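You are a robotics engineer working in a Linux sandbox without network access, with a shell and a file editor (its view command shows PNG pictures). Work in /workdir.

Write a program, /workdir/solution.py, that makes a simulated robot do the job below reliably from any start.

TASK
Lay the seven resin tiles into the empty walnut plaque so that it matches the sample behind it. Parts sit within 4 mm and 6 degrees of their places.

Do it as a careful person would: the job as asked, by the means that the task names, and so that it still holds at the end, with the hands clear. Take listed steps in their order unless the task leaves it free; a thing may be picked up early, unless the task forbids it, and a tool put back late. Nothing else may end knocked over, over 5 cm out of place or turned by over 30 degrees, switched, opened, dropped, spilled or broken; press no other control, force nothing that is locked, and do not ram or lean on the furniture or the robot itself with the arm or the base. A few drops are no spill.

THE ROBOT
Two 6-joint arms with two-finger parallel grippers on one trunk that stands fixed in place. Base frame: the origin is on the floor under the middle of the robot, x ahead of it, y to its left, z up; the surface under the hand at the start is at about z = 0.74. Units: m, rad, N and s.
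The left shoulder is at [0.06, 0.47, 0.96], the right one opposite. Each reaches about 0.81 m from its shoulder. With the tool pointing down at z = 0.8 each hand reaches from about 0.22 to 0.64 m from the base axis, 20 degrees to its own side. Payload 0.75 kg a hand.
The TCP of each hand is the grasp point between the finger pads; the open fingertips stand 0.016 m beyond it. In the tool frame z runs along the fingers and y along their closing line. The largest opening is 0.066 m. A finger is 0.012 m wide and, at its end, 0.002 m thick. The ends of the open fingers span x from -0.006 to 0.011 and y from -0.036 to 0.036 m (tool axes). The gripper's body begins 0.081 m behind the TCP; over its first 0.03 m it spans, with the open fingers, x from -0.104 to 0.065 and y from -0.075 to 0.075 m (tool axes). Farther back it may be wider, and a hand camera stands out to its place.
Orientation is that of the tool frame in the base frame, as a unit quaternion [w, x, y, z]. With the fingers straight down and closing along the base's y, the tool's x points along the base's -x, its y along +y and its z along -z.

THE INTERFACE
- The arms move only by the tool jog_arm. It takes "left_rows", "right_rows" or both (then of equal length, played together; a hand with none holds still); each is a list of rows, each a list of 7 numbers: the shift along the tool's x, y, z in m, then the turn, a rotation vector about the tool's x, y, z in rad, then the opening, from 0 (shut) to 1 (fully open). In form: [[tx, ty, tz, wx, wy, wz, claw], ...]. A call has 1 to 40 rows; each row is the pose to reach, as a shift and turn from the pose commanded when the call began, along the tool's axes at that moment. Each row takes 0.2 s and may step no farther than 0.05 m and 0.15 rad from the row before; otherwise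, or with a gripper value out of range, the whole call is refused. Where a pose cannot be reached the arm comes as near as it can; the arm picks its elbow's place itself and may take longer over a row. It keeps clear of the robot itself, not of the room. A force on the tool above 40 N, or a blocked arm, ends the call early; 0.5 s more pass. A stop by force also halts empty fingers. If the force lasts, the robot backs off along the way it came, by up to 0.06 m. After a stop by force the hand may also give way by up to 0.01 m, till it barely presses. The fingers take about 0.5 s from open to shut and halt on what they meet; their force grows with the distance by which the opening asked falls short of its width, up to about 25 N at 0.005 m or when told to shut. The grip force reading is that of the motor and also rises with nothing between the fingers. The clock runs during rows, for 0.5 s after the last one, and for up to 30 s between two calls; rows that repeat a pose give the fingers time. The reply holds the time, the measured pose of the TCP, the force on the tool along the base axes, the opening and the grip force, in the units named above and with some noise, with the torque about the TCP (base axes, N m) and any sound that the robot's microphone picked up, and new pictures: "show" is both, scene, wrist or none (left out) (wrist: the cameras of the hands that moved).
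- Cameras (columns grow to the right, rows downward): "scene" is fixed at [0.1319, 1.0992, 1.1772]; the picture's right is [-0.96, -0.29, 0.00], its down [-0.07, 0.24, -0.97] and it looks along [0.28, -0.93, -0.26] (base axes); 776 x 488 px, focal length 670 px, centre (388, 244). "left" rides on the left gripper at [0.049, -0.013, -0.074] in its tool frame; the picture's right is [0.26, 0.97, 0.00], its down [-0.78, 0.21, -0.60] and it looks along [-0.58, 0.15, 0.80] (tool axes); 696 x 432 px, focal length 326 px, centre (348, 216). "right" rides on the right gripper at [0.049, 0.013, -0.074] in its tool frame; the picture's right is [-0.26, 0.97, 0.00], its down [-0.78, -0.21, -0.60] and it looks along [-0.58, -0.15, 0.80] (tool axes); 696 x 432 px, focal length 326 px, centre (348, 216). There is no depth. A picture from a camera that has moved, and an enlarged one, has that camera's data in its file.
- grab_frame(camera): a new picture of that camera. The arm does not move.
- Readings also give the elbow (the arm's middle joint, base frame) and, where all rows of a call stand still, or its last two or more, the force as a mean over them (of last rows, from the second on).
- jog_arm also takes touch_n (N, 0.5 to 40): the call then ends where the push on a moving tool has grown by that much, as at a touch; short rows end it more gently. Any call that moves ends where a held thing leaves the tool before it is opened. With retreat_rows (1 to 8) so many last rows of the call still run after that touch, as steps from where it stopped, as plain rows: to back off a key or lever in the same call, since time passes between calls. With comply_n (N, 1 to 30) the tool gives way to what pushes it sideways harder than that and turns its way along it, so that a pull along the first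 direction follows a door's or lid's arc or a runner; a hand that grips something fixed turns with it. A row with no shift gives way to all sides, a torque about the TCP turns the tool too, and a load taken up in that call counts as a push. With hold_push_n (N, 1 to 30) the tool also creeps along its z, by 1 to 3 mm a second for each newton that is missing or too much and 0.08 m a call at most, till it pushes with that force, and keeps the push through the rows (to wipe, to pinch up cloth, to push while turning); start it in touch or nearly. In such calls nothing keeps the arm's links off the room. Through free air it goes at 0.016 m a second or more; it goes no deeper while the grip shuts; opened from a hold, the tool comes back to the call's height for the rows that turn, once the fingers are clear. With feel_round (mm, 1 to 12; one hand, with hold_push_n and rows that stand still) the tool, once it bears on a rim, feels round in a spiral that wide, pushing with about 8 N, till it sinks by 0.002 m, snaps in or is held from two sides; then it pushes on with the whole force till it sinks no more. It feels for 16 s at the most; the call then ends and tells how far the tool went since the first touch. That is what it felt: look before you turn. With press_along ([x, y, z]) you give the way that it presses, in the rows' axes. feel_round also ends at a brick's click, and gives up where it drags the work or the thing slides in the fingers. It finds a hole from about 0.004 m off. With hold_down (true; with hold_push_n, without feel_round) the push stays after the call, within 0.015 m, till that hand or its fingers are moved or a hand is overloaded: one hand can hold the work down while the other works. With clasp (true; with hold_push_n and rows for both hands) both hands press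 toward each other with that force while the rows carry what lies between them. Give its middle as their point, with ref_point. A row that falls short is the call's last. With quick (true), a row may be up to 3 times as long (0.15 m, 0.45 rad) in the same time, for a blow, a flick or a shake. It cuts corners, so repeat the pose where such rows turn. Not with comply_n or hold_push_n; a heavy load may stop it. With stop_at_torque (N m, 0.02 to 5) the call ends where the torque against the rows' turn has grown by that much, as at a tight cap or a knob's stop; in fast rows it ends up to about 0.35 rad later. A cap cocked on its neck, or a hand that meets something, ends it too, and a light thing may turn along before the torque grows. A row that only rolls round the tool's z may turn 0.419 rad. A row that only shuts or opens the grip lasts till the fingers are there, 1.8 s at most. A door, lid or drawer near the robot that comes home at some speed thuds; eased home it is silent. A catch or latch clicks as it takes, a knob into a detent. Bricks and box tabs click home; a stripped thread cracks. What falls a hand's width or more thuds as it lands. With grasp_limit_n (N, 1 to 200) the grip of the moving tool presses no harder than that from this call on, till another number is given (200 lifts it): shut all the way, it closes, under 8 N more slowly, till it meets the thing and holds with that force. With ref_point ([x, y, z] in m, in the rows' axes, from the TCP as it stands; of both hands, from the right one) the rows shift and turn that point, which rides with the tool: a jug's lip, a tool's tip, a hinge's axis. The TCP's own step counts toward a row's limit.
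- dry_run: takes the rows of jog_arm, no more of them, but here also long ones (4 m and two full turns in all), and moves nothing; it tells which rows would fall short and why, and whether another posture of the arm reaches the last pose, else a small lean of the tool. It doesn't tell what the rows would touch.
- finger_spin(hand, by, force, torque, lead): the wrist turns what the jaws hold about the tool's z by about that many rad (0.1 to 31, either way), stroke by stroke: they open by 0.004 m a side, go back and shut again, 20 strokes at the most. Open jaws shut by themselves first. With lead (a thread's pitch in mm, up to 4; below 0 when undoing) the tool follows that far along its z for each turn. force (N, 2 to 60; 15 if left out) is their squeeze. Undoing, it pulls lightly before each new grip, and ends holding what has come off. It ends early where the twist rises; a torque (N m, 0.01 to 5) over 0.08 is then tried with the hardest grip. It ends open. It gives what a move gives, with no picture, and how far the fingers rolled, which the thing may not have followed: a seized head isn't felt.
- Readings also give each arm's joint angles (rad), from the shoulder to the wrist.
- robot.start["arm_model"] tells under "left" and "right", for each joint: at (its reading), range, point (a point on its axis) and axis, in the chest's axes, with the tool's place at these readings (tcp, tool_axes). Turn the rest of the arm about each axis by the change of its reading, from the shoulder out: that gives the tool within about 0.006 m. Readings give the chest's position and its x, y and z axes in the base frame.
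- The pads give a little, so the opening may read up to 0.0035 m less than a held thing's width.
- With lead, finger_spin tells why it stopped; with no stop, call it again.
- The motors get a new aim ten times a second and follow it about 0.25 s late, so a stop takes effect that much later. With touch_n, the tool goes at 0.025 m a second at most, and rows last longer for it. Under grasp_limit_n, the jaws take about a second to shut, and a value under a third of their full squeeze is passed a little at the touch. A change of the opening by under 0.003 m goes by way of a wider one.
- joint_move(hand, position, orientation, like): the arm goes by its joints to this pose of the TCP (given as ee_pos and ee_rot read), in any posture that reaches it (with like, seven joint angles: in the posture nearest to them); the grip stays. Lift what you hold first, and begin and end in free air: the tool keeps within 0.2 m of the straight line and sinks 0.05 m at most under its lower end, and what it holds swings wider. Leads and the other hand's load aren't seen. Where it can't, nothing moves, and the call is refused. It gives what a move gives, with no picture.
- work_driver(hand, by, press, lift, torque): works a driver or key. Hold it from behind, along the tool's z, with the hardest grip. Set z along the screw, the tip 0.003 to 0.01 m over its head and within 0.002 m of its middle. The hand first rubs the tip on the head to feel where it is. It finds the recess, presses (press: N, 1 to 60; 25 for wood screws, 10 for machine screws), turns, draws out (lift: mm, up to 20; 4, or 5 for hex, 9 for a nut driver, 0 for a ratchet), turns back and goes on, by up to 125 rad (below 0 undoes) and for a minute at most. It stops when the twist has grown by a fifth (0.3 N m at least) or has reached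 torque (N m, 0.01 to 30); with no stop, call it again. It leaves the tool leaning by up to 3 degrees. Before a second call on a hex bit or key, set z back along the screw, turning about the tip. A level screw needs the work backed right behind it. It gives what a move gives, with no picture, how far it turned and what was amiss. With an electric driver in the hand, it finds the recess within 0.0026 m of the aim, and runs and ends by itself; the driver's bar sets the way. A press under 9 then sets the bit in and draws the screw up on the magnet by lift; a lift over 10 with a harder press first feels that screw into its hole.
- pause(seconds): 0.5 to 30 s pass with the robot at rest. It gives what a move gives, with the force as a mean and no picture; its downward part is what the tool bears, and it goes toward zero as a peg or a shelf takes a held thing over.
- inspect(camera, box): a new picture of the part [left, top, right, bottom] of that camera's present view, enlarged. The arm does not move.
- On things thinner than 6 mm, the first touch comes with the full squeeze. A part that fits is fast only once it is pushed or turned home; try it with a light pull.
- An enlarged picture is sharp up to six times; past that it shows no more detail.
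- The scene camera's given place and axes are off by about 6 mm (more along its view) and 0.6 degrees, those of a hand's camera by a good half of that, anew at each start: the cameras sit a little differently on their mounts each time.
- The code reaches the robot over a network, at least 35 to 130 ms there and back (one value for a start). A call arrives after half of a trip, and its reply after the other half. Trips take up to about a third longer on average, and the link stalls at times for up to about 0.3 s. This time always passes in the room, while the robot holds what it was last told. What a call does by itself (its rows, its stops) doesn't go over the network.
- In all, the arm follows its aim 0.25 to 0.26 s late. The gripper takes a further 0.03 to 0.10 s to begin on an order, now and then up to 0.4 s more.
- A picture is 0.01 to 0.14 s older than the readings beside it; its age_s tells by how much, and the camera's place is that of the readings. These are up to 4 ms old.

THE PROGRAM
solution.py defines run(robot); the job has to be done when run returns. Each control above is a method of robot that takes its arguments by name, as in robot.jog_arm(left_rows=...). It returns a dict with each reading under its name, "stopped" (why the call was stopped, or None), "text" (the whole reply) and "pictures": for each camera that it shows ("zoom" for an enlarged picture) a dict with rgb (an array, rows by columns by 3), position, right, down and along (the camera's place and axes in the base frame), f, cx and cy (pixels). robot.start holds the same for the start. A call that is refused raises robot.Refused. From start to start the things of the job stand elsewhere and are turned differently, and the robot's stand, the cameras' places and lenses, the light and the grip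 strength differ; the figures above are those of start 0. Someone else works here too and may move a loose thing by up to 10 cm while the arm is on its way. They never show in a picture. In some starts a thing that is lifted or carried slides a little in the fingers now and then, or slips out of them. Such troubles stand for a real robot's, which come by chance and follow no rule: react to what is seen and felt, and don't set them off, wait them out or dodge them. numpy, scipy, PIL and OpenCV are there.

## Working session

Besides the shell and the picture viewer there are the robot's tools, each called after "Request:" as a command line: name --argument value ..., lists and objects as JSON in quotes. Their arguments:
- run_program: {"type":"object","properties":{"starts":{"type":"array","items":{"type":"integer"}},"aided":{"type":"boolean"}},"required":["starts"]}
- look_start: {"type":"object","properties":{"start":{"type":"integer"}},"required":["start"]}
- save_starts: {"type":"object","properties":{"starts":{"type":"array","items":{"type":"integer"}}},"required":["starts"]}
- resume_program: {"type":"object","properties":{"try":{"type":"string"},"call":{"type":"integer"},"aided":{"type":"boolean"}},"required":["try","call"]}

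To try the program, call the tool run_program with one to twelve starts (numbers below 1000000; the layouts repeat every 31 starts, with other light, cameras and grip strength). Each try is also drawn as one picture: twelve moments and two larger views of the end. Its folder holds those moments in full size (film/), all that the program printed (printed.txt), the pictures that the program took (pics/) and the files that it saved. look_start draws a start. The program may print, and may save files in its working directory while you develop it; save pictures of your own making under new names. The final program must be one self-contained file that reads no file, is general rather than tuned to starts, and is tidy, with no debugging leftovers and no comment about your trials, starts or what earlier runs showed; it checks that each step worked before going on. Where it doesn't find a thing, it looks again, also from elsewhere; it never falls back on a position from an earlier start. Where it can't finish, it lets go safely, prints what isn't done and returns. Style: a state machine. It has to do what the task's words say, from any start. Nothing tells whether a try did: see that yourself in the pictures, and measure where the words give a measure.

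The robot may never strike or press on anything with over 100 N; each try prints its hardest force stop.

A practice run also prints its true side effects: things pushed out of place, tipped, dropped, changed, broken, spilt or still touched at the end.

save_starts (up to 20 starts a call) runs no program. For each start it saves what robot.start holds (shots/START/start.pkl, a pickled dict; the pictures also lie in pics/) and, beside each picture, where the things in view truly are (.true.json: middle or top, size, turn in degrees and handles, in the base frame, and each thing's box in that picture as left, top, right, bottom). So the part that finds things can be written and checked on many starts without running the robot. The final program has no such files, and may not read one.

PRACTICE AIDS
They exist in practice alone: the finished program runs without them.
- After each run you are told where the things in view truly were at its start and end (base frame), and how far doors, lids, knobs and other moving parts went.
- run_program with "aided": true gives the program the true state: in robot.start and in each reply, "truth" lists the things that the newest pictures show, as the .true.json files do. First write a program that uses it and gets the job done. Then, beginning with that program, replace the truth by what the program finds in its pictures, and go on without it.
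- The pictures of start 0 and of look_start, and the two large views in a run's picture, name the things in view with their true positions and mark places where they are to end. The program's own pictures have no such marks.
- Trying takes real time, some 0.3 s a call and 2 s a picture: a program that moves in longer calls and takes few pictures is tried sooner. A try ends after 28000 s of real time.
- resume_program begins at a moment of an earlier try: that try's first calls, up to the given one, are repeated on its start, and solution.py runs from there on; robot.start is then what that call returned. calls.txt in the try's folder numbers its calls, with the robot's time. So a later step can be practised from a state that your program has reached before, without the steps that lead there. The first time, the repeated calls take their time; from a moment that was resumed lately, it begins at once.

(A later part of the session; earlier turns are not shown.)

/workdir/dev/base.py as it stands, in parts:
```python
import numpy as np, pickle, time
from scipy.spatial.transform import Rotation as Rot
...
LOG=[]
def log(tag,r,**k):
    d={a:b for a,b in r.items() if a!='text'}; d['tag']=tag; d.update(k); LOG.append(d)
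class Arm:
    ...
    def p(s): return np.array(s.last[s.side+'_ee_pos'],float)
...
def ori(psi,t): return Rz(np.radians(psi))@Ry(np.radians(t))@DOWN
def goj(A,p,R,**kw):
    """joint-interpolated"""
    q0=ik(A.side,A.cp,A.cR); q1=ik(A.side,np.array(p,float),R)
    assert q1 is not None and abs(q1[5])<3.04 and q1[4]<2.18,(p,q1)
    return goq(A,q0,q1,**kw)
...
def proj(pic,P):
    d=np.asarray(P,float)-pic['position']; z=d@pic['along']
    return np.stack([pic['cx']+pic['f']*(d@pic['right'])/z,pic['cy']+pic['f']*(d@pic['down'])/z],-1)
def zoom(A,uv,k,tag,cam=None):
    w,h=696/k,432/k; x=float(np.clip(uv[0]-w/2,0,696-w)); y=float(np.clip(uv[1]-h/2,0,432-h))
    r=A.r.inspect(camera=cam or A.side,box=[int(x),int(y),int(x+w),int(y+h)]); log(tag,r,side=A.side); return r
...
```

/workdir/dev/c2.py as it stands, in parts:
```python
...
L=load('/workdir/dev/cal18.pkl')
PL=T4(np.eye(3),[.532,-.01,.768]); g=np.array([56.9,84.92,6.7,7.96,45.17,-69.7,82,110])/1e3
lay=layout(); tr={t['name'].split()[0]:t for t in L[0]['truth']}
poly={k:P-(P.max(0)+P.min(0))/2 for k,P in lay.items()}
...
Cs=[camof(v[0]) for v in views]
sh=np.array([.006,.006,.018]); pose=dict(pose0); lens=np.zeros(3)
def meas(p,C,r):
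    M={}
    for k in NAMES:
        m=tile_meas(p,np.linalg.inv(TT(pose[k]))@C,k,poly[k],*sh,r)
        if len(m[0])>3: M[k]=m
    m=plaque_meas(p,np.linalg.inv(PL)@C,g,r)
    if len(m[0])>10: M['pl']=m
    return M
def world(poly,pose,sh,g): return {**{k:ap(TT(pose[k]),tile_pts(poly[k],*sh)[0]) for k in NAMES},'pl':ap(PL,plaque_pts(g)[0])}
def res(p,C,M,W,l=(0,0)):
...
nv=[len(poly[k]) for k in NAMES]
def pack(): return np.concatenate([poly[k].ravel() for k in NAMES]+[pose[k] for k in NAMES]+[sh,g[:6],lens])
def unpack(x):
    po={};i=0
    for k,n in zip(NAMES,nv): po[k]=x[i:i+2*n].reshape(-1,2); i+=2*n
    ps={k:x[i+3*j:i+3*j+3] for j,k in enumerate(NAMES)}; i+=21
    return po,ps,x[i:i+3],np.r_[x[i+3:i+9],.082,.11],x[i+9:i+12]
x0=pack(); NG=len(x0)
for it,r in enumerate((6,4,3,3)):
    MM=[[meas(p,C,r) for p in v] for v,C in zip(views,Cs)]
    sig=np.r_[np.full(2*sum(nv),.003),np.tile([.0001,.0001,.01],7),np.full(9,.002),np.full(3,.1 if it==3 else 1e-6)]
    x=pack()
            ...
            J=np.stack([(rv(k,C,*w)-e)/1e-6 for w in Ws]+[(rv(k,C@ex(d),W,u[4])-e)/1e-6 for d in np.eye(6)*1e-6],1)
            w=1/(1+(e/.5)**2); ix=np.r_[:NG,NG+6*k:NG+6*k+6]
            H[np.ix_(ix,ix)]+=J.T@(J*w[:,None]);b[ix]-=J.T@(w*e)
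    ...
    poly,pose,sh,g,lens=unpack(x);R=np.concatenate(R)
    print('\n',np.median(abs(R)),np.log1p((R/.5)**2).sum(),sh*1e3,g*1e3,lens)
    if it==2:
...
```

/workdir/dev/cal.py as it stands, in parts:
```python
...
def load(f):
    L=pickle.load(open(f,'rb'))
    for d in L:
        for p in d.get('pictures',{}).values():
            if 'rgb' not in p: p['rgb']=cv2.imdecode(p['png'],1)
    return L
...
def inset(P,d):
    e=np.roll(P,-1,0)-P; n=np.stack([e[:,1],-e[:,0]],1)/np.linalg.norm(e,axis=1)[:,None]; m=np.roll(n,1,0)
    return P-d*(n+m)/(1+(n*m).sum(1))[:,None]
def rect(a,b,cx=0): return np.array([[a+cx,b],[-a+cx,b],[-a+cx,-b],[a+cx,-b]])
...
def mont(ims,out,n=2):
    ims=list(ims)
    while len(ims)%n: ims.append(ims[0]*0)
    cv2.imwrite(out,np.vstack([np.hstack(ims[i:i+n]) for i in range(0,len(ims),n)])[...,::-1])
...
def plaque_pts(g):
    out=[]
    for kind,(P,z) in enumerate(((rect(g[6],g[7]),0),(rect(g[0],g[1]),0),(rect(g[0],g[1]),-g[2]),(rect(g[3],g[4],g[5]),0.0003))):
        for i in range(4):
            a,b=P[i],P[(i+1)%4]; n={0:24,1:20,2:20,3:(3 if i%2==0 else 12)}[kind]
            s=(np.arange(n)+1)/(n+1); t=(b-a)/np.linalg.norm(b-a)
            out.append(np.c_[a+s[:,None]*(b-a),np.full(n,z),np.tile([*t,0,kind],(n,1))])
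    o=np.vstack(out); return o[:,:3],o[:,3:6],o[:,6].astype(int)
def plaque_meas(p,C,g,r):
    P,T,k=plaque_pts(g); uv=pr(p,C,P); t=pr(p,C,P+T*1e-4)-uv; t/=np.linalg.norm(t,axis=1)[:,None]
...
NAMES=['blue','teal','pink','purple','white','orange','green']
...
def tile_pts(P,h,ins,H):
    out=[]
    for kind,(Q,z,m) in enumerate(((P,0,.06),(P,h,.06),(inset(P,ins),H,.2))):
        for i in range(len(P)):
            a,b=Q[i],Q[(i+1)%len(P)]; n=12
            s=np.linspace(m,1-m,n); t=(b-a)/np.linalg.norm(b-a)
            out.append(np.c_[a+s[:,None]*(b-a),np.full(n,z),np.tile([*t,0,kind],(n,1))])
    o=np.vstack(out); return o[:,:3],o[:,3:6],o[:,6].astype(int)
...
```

View /tmp/a.png

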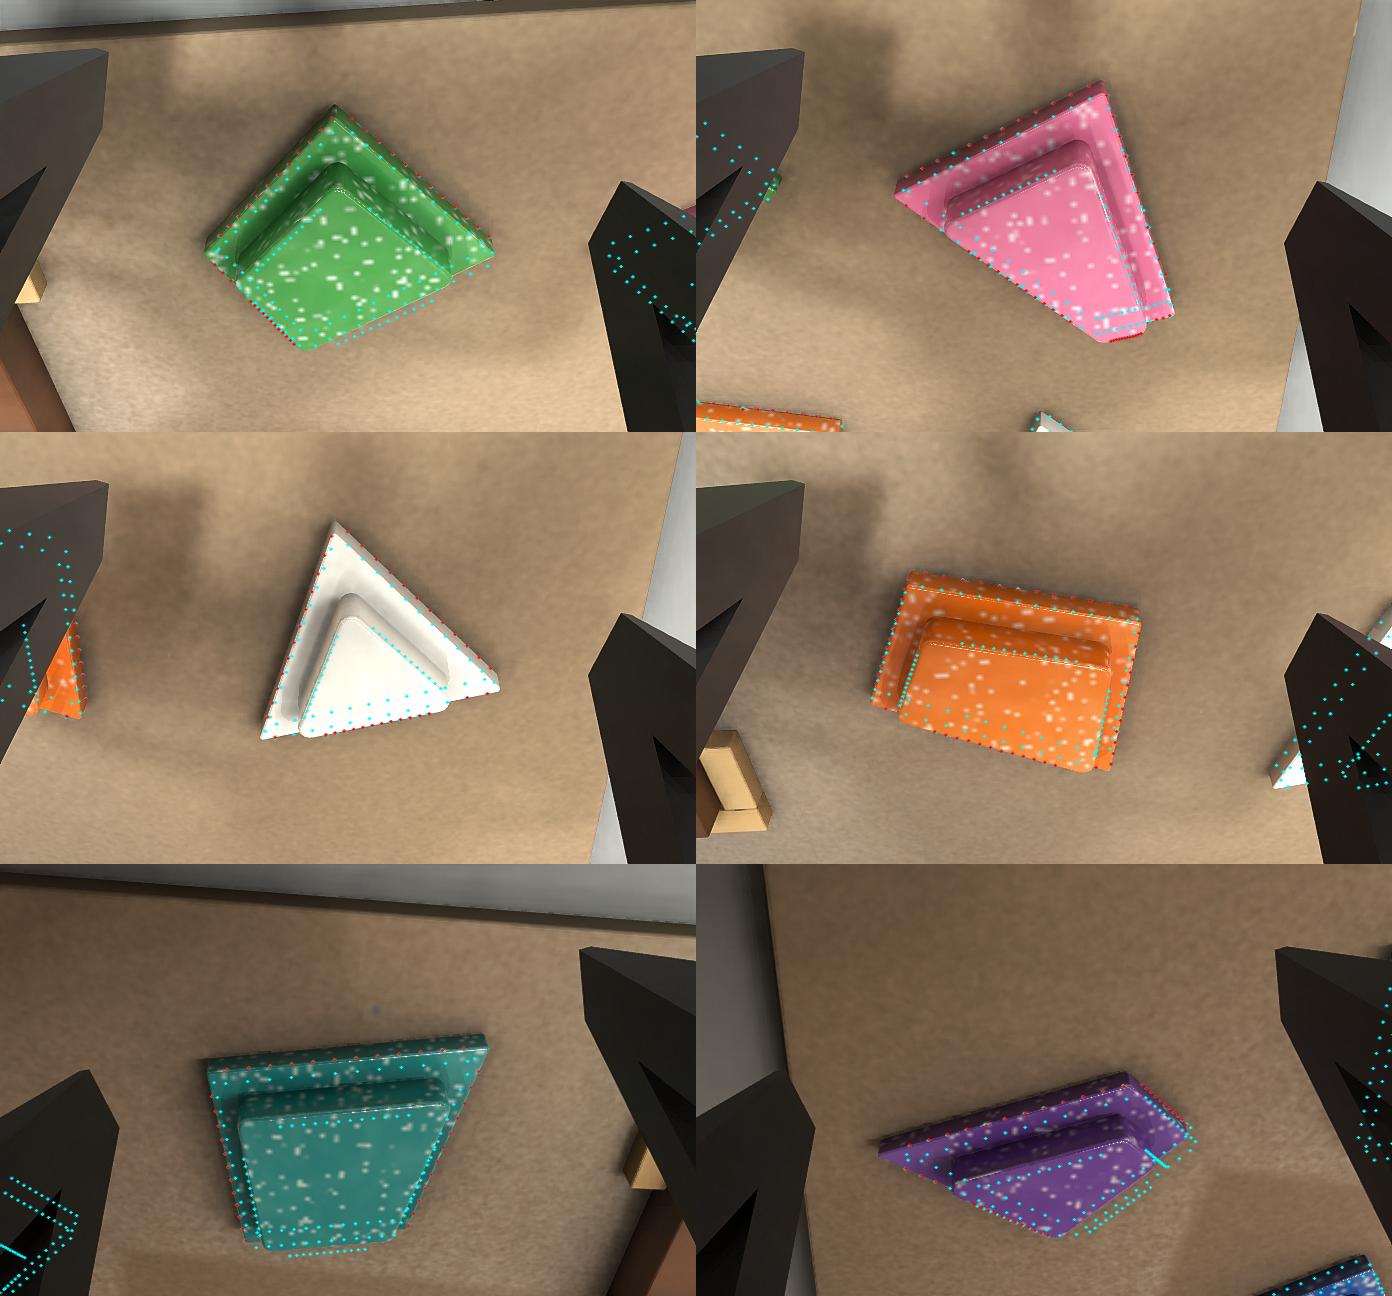

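```bash
cd /workdir/dev; python3 - <<'E'
s=open('cal.py').read()
s=s.replace("""    return P-d*(n+m)/(1+(n*m).sum(1))[:,None]""","""    d=np.broadcast_to(d,len(P))
    return P-np.linalg.solve(np.stack([n,m],1),np.stack([d,np.roll(d,1)],1)[...,None])[...,0]""")
s=s.replace("(rect(g[3],g[4],g[5]),0.0003)","(rect(g[3],g[4],g[5]),g[9] if len(g)>8 else .0003)").replace("np.full(n,z),np.tile([*t,0,kind],(n,1))])\n    o=np.vstack(out); return o[:,:3],o[:,3:6],o[:,6].astype(int)\ndef plaque_meas","np.full(n,z+(g[8] if len(g)>8 else 0)),np.tile([*t,0,kind],(n,1))])\n    o=np.vstack(out); return o[:,:3],o[:,3:6],o[:,6].astype(int)\ndef plaque_meas")
open('cal.py','w').write(s)
s=open('c2.py').read()
s=s.replace("82,110])/1e3","82,110,0,.3])/1e3")
s=s.replace("sh=np.array([.006,.006,.018]);","sh=np.r_[.006,.018,np.full(28,.0065)]; SH=lambda sh,k:(sh[0],sh[2+4*NAMES.index(k):][:len(poly[k])],sh[1]);")
s=s.replace("poly[k],*sh,r)","poly[k],*SH(sh,k),r)").replace("tile_pts(poly[k],*sh)","tile_pts(poly[k],*SH(sh,k))")
s=s.replace("[sh,g[:6],lens]","[sh,g[:6],g[8:],lens]").replace("x[i:i+3],np.r_[x[i+3:i+9],.082,.11],x[i+9:i+12]","x[i:i+30],np.r_[x[i+30:i+36],.082,.11,x[i+36:i+38]],x[i+38:i+41]")
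s=s.replace("np.full(9,.002),np.full(3,.1 if it==3","np.full(38,.002),np.full(3,.1 if it==7").replace("(6,4,3,3)","(14,10,8,6,4,3,3,3)").replace("it==2","it==6").replace("w=1/(1+(e/.5)**2)","w=1/(1+(e/(r/6))**2)")
s=s.replace("np.tile([.0001,.0001,.01],7)","np.tile([.001,.001,.01],7)").replace("sh*1e3,g*1e3","(sh*1e3).round(1),(g*1e3).round(2)")
open('c2.py','w').write(s)
E
time python3 c2.py
```

```text
6 0.35 252 | 7 0.63 201 | 9 0.44 214 | 11 0.79 122 | 13 0.52 179 | 15 0.65 231 | 17 0.41 194 | 19 0.46 125 | 21 0.59 250 | 23 0.27 179 | 25 0.44 193 | 27 0.26 206 | 29 0.4 247 | 31 0.43 246 | 32 0.31 223 | 33 0.28 246 | 34 0.48 203 | 35 0.7 155 | 36 0.26 134 | 37 0.22 205 | 38 0.24 154 | 39 0.23 220 | 45 0.65 212 | 46 0.36 168 | 48 0.43 159 | 50 0.65 186 | 52 0.88 203 | 54 0.7 171 | 56 0.79 178 | 58 0.25 158 | 60 0.28 177 | 62 0.47 203 | 64 0.48 253 | 65 0.33 214 | 66 0.22 226 | 67 0.47 197 | 68 0.46 163 | 69 0.26 143 | 70 0.21 219 | 71 0.43 163 | 72 0.45 234 | 
 0.42165021071870845 9269.41236029795 [ 2.9 14.3  6.4  6.6  8.1  6.8  8.4  7.4  6.1  8.   7.6  8.2  7.   6.8
  5.2  6.6  8.5  7.3  5.9  7.   6.3  6.5  6.2  5.3  7.7  6.4  7.7  6.1
  7.3  7.7] [ 56.84  84.91   6.65   8.44  45.01 -68.97  82.   110.    -5.61   0.96] [-1.57716922e-09  6.03288391e-10  2.24924102e-09]

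 0.3554573004543855 7855.958169136795 [ 1.7 13.2  6.5  6.4  8.   6.7  6.5  7.1  5.4  7.6  7.4  7.7  7.1  6.9
  4.3  6.6  8.3  7.2  6.6  6.9  6.2  6.5  5.1  4.5  8.4  6.5  7.4  7.
  7.3  8.3] [ 56.85  84.9    6.67   8.22  44.99 -69.2   82.   110.    -5.69   0.94] [3.95556261e-12 5.05834900e-10 1.03394027e-09]

 0.2953261028400977 7007.948368521807 [ 1.3 12.7  6.5  6.3  7.8  6.5  7.9  6.7  5.1  7.4  7.3  7.5  6.9  6.7
  3.7  6.6  8.   7.1  6.5  6.9  6.1  6.5  4.5  4.7  8.5  6.5  7.3  7.
  7.3  8. ] [ 56.86  84.9    6.67   8.05  44.95 -69.34  82.   110.    -5.8    1.07] [2.96261428e-10 3.74041352e-10 5.43558357e-10]

 0.2620160593811043 6024.500399870789 [ 1.1 12.5  6.5  6.4  7.7  6.5  6.5  6.6  5.   7.3  7.2  6.7  6.9  6.7
  3.7  6.9  8.   6.9  6.5  6.7  6.2  6.5  4.3  4.6  8.3  6.5  7.1  7.
  7.3  7.9] [ 56.87  84.9    6.66   7.94  44.96 -69.44  82.   110.    -5.82   1.12] [ 2.79142810e-10  1.80858244e-10 -2.64507687e-10]

 0.24948315438849908 5074.396555733012 [ 0.9 12.3  6.5  6.4  7.7  6.5  7.6  6.5  4.9  7.3  7.3  5.8  6.9  6.8
  3.4  7.   7.9  7.3  6.5  6.7  6.3  6.5  4.8  4.6  8.1  6.5  7.   7.
  7.3  7.7] [ 56.91  84.92   6.68   7.94  45.   -69.43  82.   110.    -6.     1.11] [ 2.18734747e-10 -3.73607685e-12 -6.08297770e-10]

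 0.24093156541055652 4288.638856476595 [ 0.9 12.3  6.5  6.4  7.7  6.9  7.4  6.5  4.9  7.3  7.3  5.5  6.9  6.8
  3.4  7.1  7.8  7.5  6.5  6.7  6.4  6.5  5.3  4.7  8.   6.5  6.9  7.
  7.3  7.7] [ 56.93  84.92   6.69   7.94  45.   -69.41  82.   110.    -6.02   1.1 ] [ 1.63886352e-10 -6.85512409e-11 -3.95771678e-10]

 0.24625126056841323 4249.994070982784 [ 0.8 12.3  6.5  6.5  7.8  6.8  7.5  6.6  4.8  7.3  7.3  5.4  6.8  6.8
  3.4  7.1  7.8  7.5  6.5  6.8  6.5  6.5  5.6  4.6  8.   6.5  6.9  7.1
  7.3  7.8] [ 56.93  84.93   6.67   7.94  45.01 -69.42  82.   110.    -6.02   1.1 ] [ 2.12123466e-10 -7.94238539e-11 -5.42006648e-10]
blue [[-2.1, 1.7], [55.4, 2.1], [54.6, 45.6], [-2.3, 66.7]] len [57.5  43.5  60.7  64.93] model [57.2  43.32 61.18 65.02] [-0.1  1.3  0. ]
teal [[0.5, 63.1], [57.6, 41.8], [57.2, 109.0], [0.3, 108.4]] len [60.91 67.15 57.   45.35] model [61.18 67.02 57.2  45.32] [-0.2  1.3  0.5]
pink [[58.0, -0.7], [128.5, -0.9], [118.1, 55.5], [57.7, 22.8]] len [70.52 57.3  68.69 23.48] model [69.12 55.86 67.21 23.36] [-0.1  0.3  0.4]
purple [[55.5, 90.5], [116.0, 58.7], [103.9, 113.2], [55.4, 112.9]] len [68.29 55.87 48.54 22.48] model [66.9  56.09 47.28 23.36] [-0.3  1.3  0.9]
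white [[58.4, 25.7], [116.4, 56.5], [58.3, 87.6]] len [65.62 65.9  61.87] model [66.58 66.58 62.67] [ 0.1  0.2 -0.2]
orange [[128.4, 0.5], [167.6, 0.8], [167.4, 69.9], [117.3, 56.2]] len [39.22 69.16 51.92 56.76] model [39.27 69.07 51.03 56.19] [-0.1  0.2  0.4]
green [[117.8, 56.7], [167.0, 70.5], [166.9, 111.7], [105.9, 111.7]] len [51.08 41.18 60.91 56.25] model [51.19 41.3  61.11 56.35] [-0.1  0.3  0.2]

 0.24460975135202734 4236.661111724392 [ 0.8 12.3  6.5  6.4  7.7  6.9  7.4  6.5  4.9  7.3  7.3  5.5  6.8  6.8
  3.4  7.1  7.8  7.6  6.5  6.8  6.4  6.5  5.7  4.5  8.   6.5  6.8  7.
  7.3  7.8] [ 56.92  84.92   6.68   7.94  45.   -69.4   82.   110.    -6.02   1.1 ] [ 0.00149109 -0.00366525 -0.00073858]
real	0m52.315s
user	1m11.047s
sys	0m0.520s
```

View /tmp/a.png

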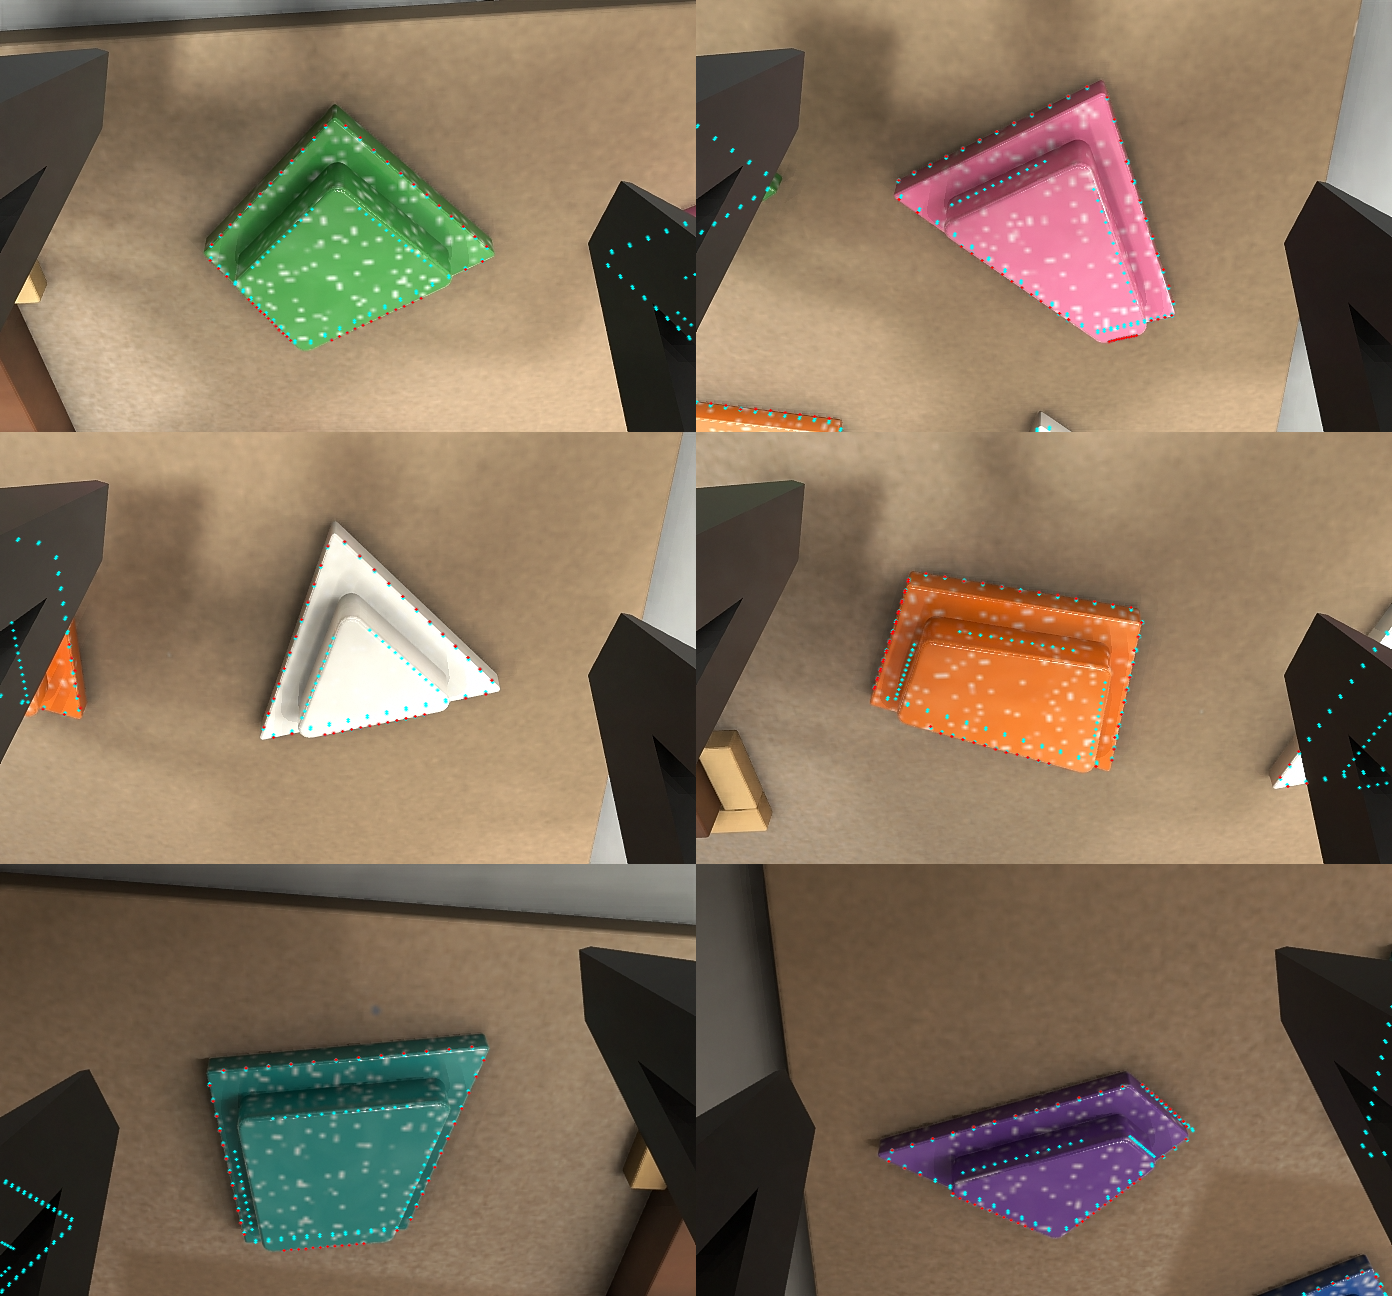

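```bash
cd /workdir; python3 - <<'E'
s=open('dev/base.py').read()
s=s.replace("d['tag']=tag;","d['pictures']={c:{**{a:b for a,b in p.items() if a!='rgb'},'png':cv2.imencode('.png',p['rgb'])[1]} for c,p in d.get('pictures',{}).items()}; d['tag']=tag;").replace("import numpy as np,","import cv2, numpy as np,")
open('dev/base.py','w').write(s)
E
cat dev/base.py > solution.py; cat >> solution.py <<'E'
def run(robot):
    L=Arm(robot,'left'); R=Arm(robot,'right')
    log('start',robot.start)
    T={t['name'].split()[0]:np.array(t['centre']) for t in robot.start['truth']}
    sc=robot.start['pictures']['scene']
    for n in ('pink','white'):
        u=proj(sc,T[n]); log('scz',robot.inspect(camera='scene',box=[int(u[0]-64),int(u[1]-40),int(u[0]+65),int(u[1]+41)]))
    goj(R,[0.3,-0.3,0.95],ori(0,25),tag='r')
    goj(L,[0.42,0.29,0.81],ori(-10,-35),show='wrist',hold=1,tag='graze')
    zoom(L,proj(L.last['pictures']['left'],T['pink']),2.5,'grazez')
    goj(L,[0.3,0.3,0.95],ori(0,25),tag='l')
    for A in (L,R):
        for g in (1,.75,.5,.25,0):
            goj(A,A.cp,A.cR,g=g,hold=3,show='wrist',tag='fing')
            if g in (.5,.25,0): zoom(A,(348,170),3,'fingz')
        goj(A,A.cp,A.cR,g=1,hold=1,tag='o')
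    goj(L,[0.62,0.03,0.90],ori(-25,-42),show='wrist',hold=1,tag='sample')
    for u in ((348,216),(420,150),(420,280)): zoom(L,u,6,'seam')
    goj(L,[0.5,0.05,0.92],ori(0,-10),tag='l')
    p0=np.array([0.53,0.0,0.84]); R0=ori(120,35)
    goj(L,p0+[0,0,.05],R0,tag='l')
    goj(L,p0,R0,show='wrist',tag='step')
    for k in range(3): goj(L,p0,R0,hold=4,tag='wait')
    for ax in range(3):
        for d in (2,4,6,8,10,8,6,4,2,0,-2,-4,-6,-8,-10,-8,-6,-4,-2,0):
            goj(L,p0+np.eye(3)[ax]*d*1e-3,R0,tag='step',show='wrist' if d in (0,10,-10) else 'none')
    pickle.dump(LOG,open('log.pkl','wb'))
E
```

```text
(no output)
```

Request:
run_program --starts '[18]' --aided true

```text
start 18: the program crashed; ended at 37 s after 30 calls; force stops 0; side effects: none; picture: runs/006_start18/film.png
truly, at the start (base frame, m): green inlay tile middle [0.458, 0.189, 0.758], turned -60.0 degrees; pink inlay tile middle [0.486, 0.289, 0.758], turned -165.0 degrees; orange inlay tile middle [0.57, 0.193, 0.758], turned -25.0 degrees; white inlay tile middle [0.598, 0.283, 0.758], turned -50.0 degrees; teal inlay tile middle [0.468, -0.205, 0.758], turned -170.0 degrees; purple inlay tile middle [0.503, -0.319, 0.758], turned -40.0 degrees; blue inlay tile middle [0.587, -0.218, 0.758], turned -55.0 degrees; empty walnut plaque middle [0.532, -0.01, 0.758], turned -90.0 degrees; inlay work board middle [0.672, -0.01, 0.748], turned -90.0 degrees
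truly, at the end (base frame, m): green inlay tile middle [0.458, 0.189, 0.758], turned -60.0 degrees; pink inlay tile middle [0.486, 0.289, 0.758], turned -165.0 degrees; orange inlay tile middle [0.57, 0.193, 0.758], turned -25.0 degrees; white inlay tile middle [0.598, 0.283, 0.758], turned -50.0 degrees; teal inlay tile middle [0.468, -0.205, 0.758], turned -170.0 degrees; purple inlay tile middle [0.503, -0.319, 0.758], turned -40.0 degrees; blue inlay tile middle [0.587, -0.218, 0.758], turned -55.0 degrees; finished sample middle [0.772, -0.01, 0.846], turned -90.0 degrees; inlay work board middle [0.672, -0.01, 0.748], turned -90.0 degrees; empty walnut plaque middle [0.532, -0.01, 0.758], turned -90.0 degrees
0.54 -0.12] F [-1.2, -0.8, -5.6] dq [-1. 11.  6. -3. -4. -1.] None
fing left t 13.8 cmd [0.3  0.3  0.95] err mm [-1.1  0.6 -3.8] deg [ 0.11  0.65 -0.02] F [0.5, -1.6, -4.9] dq [-1.  9.  4.  4. -3. -4.] None
fing left t 15.5 cmd [0.3  0.3  0.95] err mm [-0.5  0.3 -2.8] deg [ 0.11  0.65 -0.02] F [-2.4, 0.7, -5.2] dq [-3.  9.  3.  4.  1. -4.] None
fing left t 17.2 cmd [0.3  0.3  0.95] err mm [-0.3  0.2 -2.5] deg [ 0.11  0.65 -0.02] F [-0.8, -0.3, -4.3] dq [-3.  9.  1.  4.  1. -4.] None
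fing left t 18.9 cmd [0.3  0.3  0.95] err mm [-0.2  0.5 -2.4] deg [0.   0.54 0.  ] F [-0.1, -0.7, -4.2] dq [-3.  9.  1.  4.  1. -4.] None
fing left t 20.7 cmd [0.3  0.3  0.95] err mm [-0.   0.4 -2.2] deg [-0.    0.41  0.  ] F [2.1, -1.3, -2.5] dq [-3.  7. -1.  4.  1. -4.] None
o left t 22.3 cmd [0.3  0.3  0.95] err mm [ 0.3  0.3 -2.1] deg [-0.    0.41  0.  ] F [2.5, -1.6, -3.4] dq [-3.  7. -1.  4. -1. -4.] None
fing right t 23.7 cmd [ 0.3  -0.3   0.95] err mm [-1.7  2.3 -0.5] deg [ 0.31  0.29 -0.19] F [3.9, 2.2, -1.2] dq [ 4.  2.  1.  9. -1.  4.] None
fing right t 25.4 cmd [ 0.3  -0.3   0.95] err mm [-1.7  2.6 -0.4] deg [ 0.31  0.29 -0.19] F [6.0, 3.0, -0.8] dq [ 4.  2.  1. 11. -3.  3.] None
fing right t 27.0 cmd [ 0.3  -0.3   0.95] err mm [-2.1  2.4 -0.3] deg [ 0.22  0.54 -0.05] F [-0.4, -0.7, -2.2] dq [ 4.  2.  1. 11.  1.  3.] None
fing right t 28.8 cmd [ 0.3  -0.3   0.95] err mm [-1.6  2.6 -0.4] deg [ 0.31  0.29 -0.19] F [2.0, 0.4, -0.9] dq [ 4.  2.  1. 11. -1.  3.] None
fing right t 30.6 cmd [ 0.3  -0.3   0.95] err mm [-1.7  2.5 -0.3] deg [ 0.31  0.29 -0.19] F [1.1, 1.3, -1.1] dq [ 4.  2.  1. 11. -1.  3.] None
o right t 32.2 cmd [ 0.3  -0.3   0.95] err mm [-1.9  2.4 -0.1] deg [ 0.31  0.41 -0.19] F [-0.4, 0.3, -2.9] dq [ 4. -0.  1. 11.  1.  3.] None
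sample left t 36.0 cmd [0.62 0.03 0.9 ] err mm [ 0.9  1.2 -0.8] deg [0.29 0.99 0.67] F [-17.7, 15.9, -0.8] dq [ -2.  21. -46.  12.  43.  -4.] None
Traceback (most recent call last):
  File "solution.py", line 106, in run
    goj(L,[0.5,0.05,0.92],ori(0,-10),tag='l')
    ~~~^^^^^^^^^^^^^^^^^^^^^^^^^^^^^^^^^^^^^^
  File "solution.py", line 56, in goj
    assert q1 is not None and abs(q1[5])<3.04 and q1[4]<2.18,(p,q1)
           ^^^^^^^^^^^^^^^^^^^^^^^^^^^^^^^^^^^^^^^^^^^^^^^^^
AssertionError: ([0.5, 0.05, 0.92], None)
```

```bash
cd /workdir; cat runs/006*/printed.txt | cut -c1-260 | tail -n 66 | head -46; cp runs/006*/log.pkl dev/cal18b.pkl; cd dev; python3 - <<'E'
from cal import *
L=load('cal18b.pkl')
g=lambda *t:[list(d['pictures'].values())[-1]['rgb'][:432,:696] for d in L if d['tag'] in t]
mont(g('scz','grazez','seam'),'/tmp/a.png')
f=g('fing');z=g('fingz')
mont(f[:3]+z[:3],'/tmp/b.png')
E
```

```text
r right t 2.1 cmd [ 0.3  -0.3   0.95] err mm [-0.   3.3 -0.6] deg [-0.05  0.18 -0.22] F [8.1, 5.7, -0.8] dq [ 6.  7. -6.  7.  1.  8.] None
graze left t 7.0 cmd [0.42 0.29 0.81] err mm [ 3.1 -5.6  7.2] deg [-0.56 -0.73 -0.26] F [0.2, -2.0, 2.4] dq [  8. -12. -12.  39.  -1. -38.] None
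l left t 12.4 cmd [0.3  0.3  0.95] err mm [-0.8  1.5 -4.6] deg [ 0.56  0.54 -0.12] F [-1.2, -0.8, -5.6] dq [-1. 11.  6. -3. -4. -1.] None
fing left t 13.8 cmd [0.3  0.3  0.95] err mm [-1.1  0.6 -3.8] deg [ 0.11  0.65 -0.02] F [0.5, -1.6, -4.9] dq [-1.  9.  4.  4. -3. -4.] None
fing left t 15.5 cmd [0.3  0.3  0.95] err mm [-0.5  0.3 -2.8] deg [ 0.11  0.65 -0.02] F [-2.4, 0.7, -5.2] dq [-3.  9.  3.  4.  1. -4.] None
fing left t 17.2 cmd [0.3  0.3  0.95] err mm [-0.3  0.2 -2.5] deg [ 0.11  0.65 -0.02] F [-0.8, -0.3, -4.3] dq [-3.  9.  1.  4.  1. -4.] None
fing left t 18.9 cmd [0.3  0.3  0.95] err mm [-0.2  0.5 -2.4] deg [0.   0.54 0.  ] F [-0.1, -0.7, -4.2] dq [-3.  9.  1.  4.  1. -4.] None
fing left t 20.7 cmd [0.3  0.3  0.95] err mm [-0.   0.4 -2.2] deg [-0.    0.41  0.  ] F [2.1, -1.3, -2.5] dq [-3.  7. -1.  4.  1. -4.] None
o left t 22.3 cmd [0.3  0.3  0.95] err mm [ 0.3  0.3 -2.1] deg [-0.    0.41  0.  ] F [2.5, -1.6, -3.4] dq [-3.  7. -1.  4. -1. -4.] None
fing right t 23.7 cmd [ 0.3  -0.3   0.95] err mm [-1.7  2.3 -0.5] deg [ 0.31  0.29 -0.19] F [3.9, 2.2, -1.2] dq [ 4.  2.  1.  9. -1.  4.] None
fing right t 25.4 cmd [ 0.3  -0.3   0.95] err mm [-1.7  2.6 -0.4] deg [ 0.31  0.29 -0.19] F [6.0, 3.0, -0.8] dq [ 4.  2.  1. 11. -3.  3.] None
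fing right t 27.0 cmd [ 0.3  -0.3   0.95] err mm [-2.1  2.4 -0.3] deg [ 0.22  0.54 -0.05] F [-0.4, -0.7, -2.2] dq [ 4.  2.  1. 11.  1.  3.] None
fing right t 28.8 cmd [ 0.3  -0.3   0.95] err mm [-1.6  2.6 -0.4] deg [ 0.31  0.29 -0.19] F [2.0, 0.4, -0.9] dq [ 4.  2.  1. 11. -1.  3.] None
fing right t 30.6 cmd [ 0.3  -0.3   0.95] err mm [-1.7  2.5 -0.3] deg [ 0.31  0.29 -0.19] F [1.1, 1.3, -1.1] dq [ 4.  2.  1. 11. -1.  3.] None
o right t 32.2 cmd [ 0.3  -0.3   0.95] err mm [-1.9  2.4 -0.1] deg [ 0.31  0.41 -0.19] F [-0.4, 0.3, -2.9] dq [ 4. -0.  1. 11.  1.  3.] None
sample left t 36.0 cmd [0.62 0.03 0.9 ] err mm [ 0.9  1.2 -0.8] deg [0.29 0.99 0.67] F [-17.7, 15.9, -0.8] dq [ -2.  21. -46.  12.  43.  -4.] None
Traceback (most recent call last):
  File "solution.py", line 106, in run
    goj(L,[0.5,0.05,0.92],ori(0,-10),tag='l')
    ~~~^^^^^^^^^^^^^^^^^^^^^^^^^^^^^^^^^^^^^^
  File "solution.py", line 56, in goj
    assert q1 is not None and abs(q1[5])<3.04 and q1[4]<2.18,(p,q1)
           ^^^^^^^^^^^^^^^^^^^^^^^^^^^^^^^^^^^^^^^^^^^^^^^^^
AssertionError: ([0.5, 0.05, 0.92], None)cp: cannot stat 'runs/006*/log.pkl': No such file or directory
Traceback (most recent call last):
  File "<stdin>", line 2, in <module>
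  File "/workdir/dev/cal.py", line 7, in load
    L=pickle.load(open(f,'rb'))
                  ~~~~^^^^^^^^
FileNotFoundError: [Errno 2] No such file or directory: 'cal18b.pkl'
```

View /tmp/a.png

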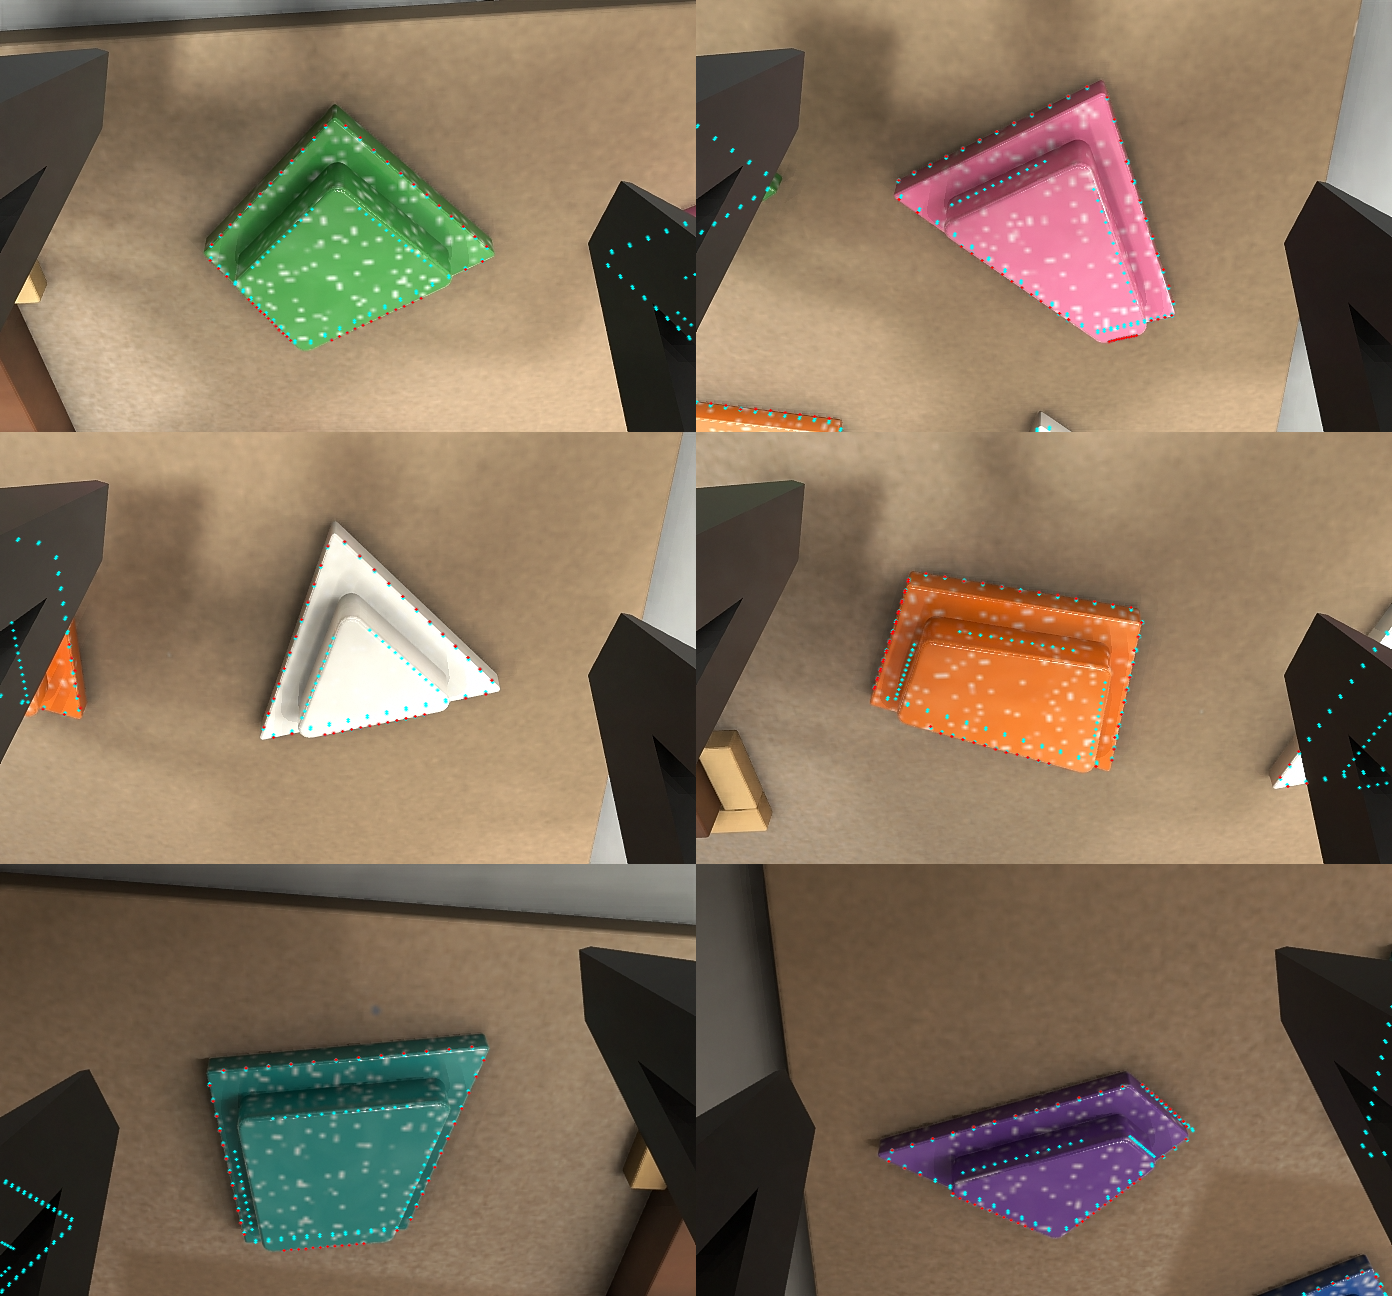

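View /tmp/b.png

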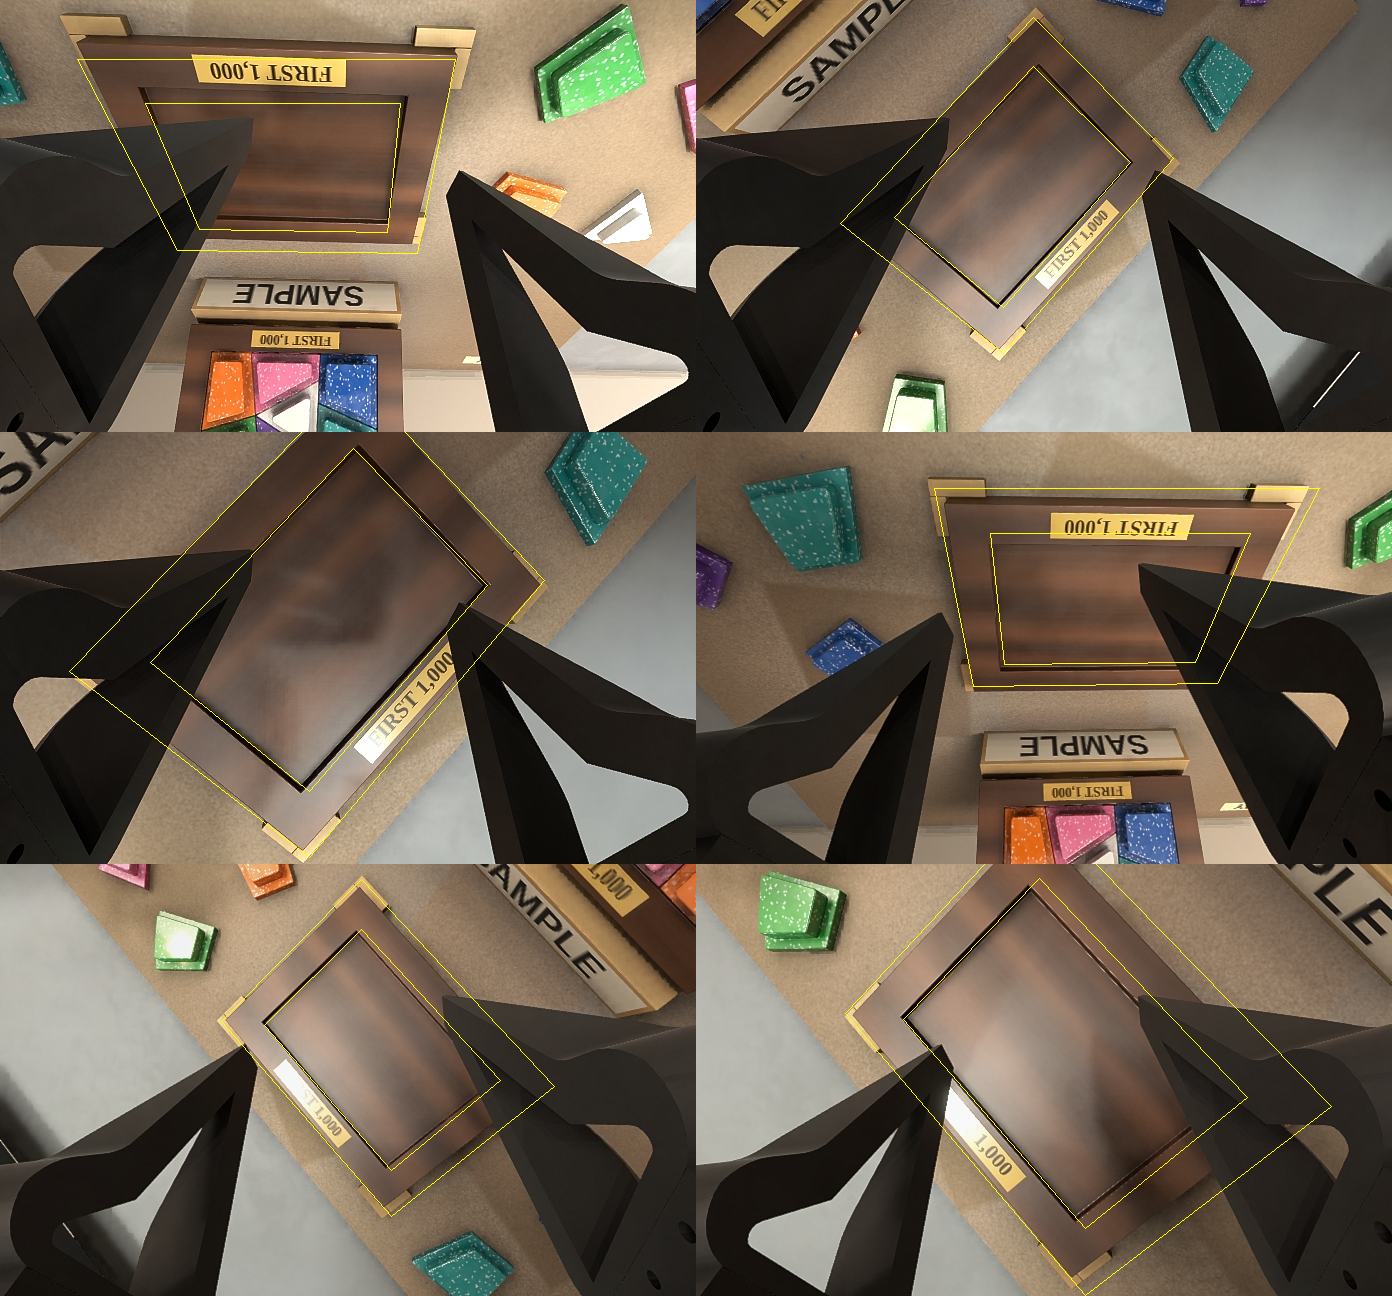

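```bash
cd /workdir; sed -i 's/goj(L,\[0.5,0.05,0.92\],ori(0,-10)/goj(L,[0.45,0.08,0.92],ori(0,-10)/' solution.py; rm /tmp/a.png /tmp/b.png
```

```text
(no output)
```

Request:
run_program --starts '[18]' --aided true

```text
start 18: the program ran to its end; ended at 100 s after 97 calls; force stops 0; side effects: none; picture: runs/007_start18/film.png
truly, at the start (base frame, m): green inlay tile middle [0.458, 0.189, 0.758], turned -60.0 degrees; pink inlay tile middle [0.486, 0.289, 0.758], turned -165.0 degrees; orange inlay tile middle [0.57, 0.193, 0.758], turned -25.0 degrees; white inlay tile middle [0.598, 0.283, 0.758], turned -50.0 degrees; teal inlay tile middle [0.468, -0.205, 0.758], turned -170.0 degrees; purple inlay tile middle [0.503, -0.319, 0.758], turned -40.0 degrees; blue inlay tile middle [0.587, -0.218, 0.758], turned -55.0 degrees; empty walnut plaque middle [0.532, -0.01, 0.758], turned -90.0 degrees; inlay work board middle [0.672, -0.01, 0.748], turned -90.0 degrees
truly, at the end (base frame, m): green inlay tile middle [0.458, 0.189, 0.758], turned -60.0 degrees; pink inlay tile middle [0.486, 0.289, 0.758], turned -165.0 degrees; orange inlay tile middle [0.57, 0.193, 0.758], turned -25.0 degrees; white inlay tile middle [0.598, 0.283, 0.758], turned -50.0 degrees; teal inlay tile middle [0.468, -0.205, 0.758], turned -170.0 degrees; purple inlay tile middle [0.503, -0.319, 0.758], turned -40.0 degrees; blue inlay tile middle [0.587, -0.218, 0.758], turned -55.0 degrees; empty walnut plaque middle [0.532, -0.01, 0.758], turned -90.0 degrees; inlay work board middle [0.672, -0.01, 0.748], turned -90.0 degrees; finished sample middle [0.772, -0.01, 0.846], turned -90.0 degrees
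[ -3.9   0.7 -19.2] deg [ 1.31  1.31 -0.3 ] F [3.2, -3.5, -6.3] dq [  3.  33. -10.  -3.   7.  -1.] None
step left t 87.3 cmd [0.53 0.   0.85] err mm [ -4.    0.6 -20.2] deg [ 1.34  1.3  -0.39] F [3.7, -3.2, -5.8] dq [ 3. 35. -9. -3.  7. -3.] None
step left t 88.2 cmd [ 0.53  -0.     0.848] err mm [ -3.3   0.1 -16.3] deg [ 1.2   1.12 -0.26] F [12.1, -11.6, -4.9] dq [  3.  28. -10.  -5.   7.  -1.] None
step left t 89.0 cmd [ 0.53  -0.     0.846] err mm [ -3.   -0.1 -13.9] deg [ 1.15  0.98 -0.39] F [7.5, -7.4, -3.5] dq [  3.  26. -12.  -4.  11.   1.] None
step left t 89.9 cmd [0.53  0.    0.844] err mm [ -2.5  -0.1 -11.8] deg [ 1.06  0.95 -0.13] F [2.7, -3.0, -2.6] dq [  3.  23. -13.  -6.  13.   3.] None
step left t 90.7 cmd [0.53  0.    0.842] err mm [-2.2 -0.4 -9.4] deg [ 0.89  0.88 -0.2 ] F [0.5, -0.7, -1.3] dq [  3.  20. -15.  -7.  15.   5.] None
step left t 91.5 cmd [0.53 0.   0.84] err mm [-1.2 -1.2 -6.2] deg [ 0.55  0.58 -0.07] F [7.0, -6.7, -1.5] dq [  3.  17. -16.  -6.  12.   7.] None
step left t 92.4 cmd [ 0.53  -0.     0.838] err mm [-0.8 -1.5 -3.8] deg [ 0.48  0.45 -0.1 ] F [3.7, -4.6, -0.4] dq [  3.  14. -17.  -5.  13.   7.] None
step left t 93.2 cmd [ 0.53  -0.     0.836] err mm [-0.4 -1.6 -2. ] deg [ 0.37  0.26 -0.07] F [3.1, -3.2, 0.2] dq [  3.  11. -16.  -7.  13.   9.] None
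step left t 94.0 cmd [ 0.53  -0.     0.834] err mm [ 0.1 -2.1  0.4] deg [0.21 0.06 0.01] F [5.5, -6.4, 1.9] dq [  3.   8. -18.  -6.  12.   8.] None
step left t 94.9 cmd [0.53  0.    0.832] err mm [ 0.2 -2.3  2.4] deg [0.21 0.06 0.01] F [-1.1, 1.4, 2.3] dq [  3.   5. -19.  -8.  14.  10.] None
step left t 95.7 cmd [ 0.53 -0.    0.83] err mm [ 0.7 -2.6  4.7] deg [ 0.01 -0.08  0.01] F [-2.4, 0.6, 3.8] dq [  3.   2. -20.  -7.  15.  10.] None
step left t 96.6 cmd [0.53  0.    0.832] err mm [ 0.6 -2.6  2.5] deg [ 0.01 -0.08  0.01] F [0.1, -1.2, 2.6] dq [  3.   5. -19.  -6.  11.   6.] None
step left t 97.4 cmd [ 0.53  -0.     0.834] err mm [ 0.5 -2.4  0.2] deg [ 0.09  0.   -0.1 ] F [-0.1, -1.0, 1.6] dq [  3.   8. -18.  -4.   8.   4.] None
step left t 98.2 cmd [ 0.53  -0.     0.836] err mm [ 0.1 -1.8 -2.1] deg [ 0.2   0.19 -0.14] F [4.8, -3.8, -0.2] dq [  3.  11. -16.  -3.   8.   2.] None
step left t 99.1 cmd [ 0.53  -0.     0.838] err mm [-0.2 -1.5 -4.5] deg [ 0.2   0.19 -0.14] F [7.8, -7.9, -1.0] dq [  3.  14. -13.  -1.   6.  -0.] None
step left t 99.9 cmd [0.53 0.   0.84] err mm [-1.4 -0.7 -7.4] deg [ 0.59  0.51 -0.31] F [2.4, -3.3, -3.0] dq [  3.  17. -12.  -2.   9.  -2.] None
```

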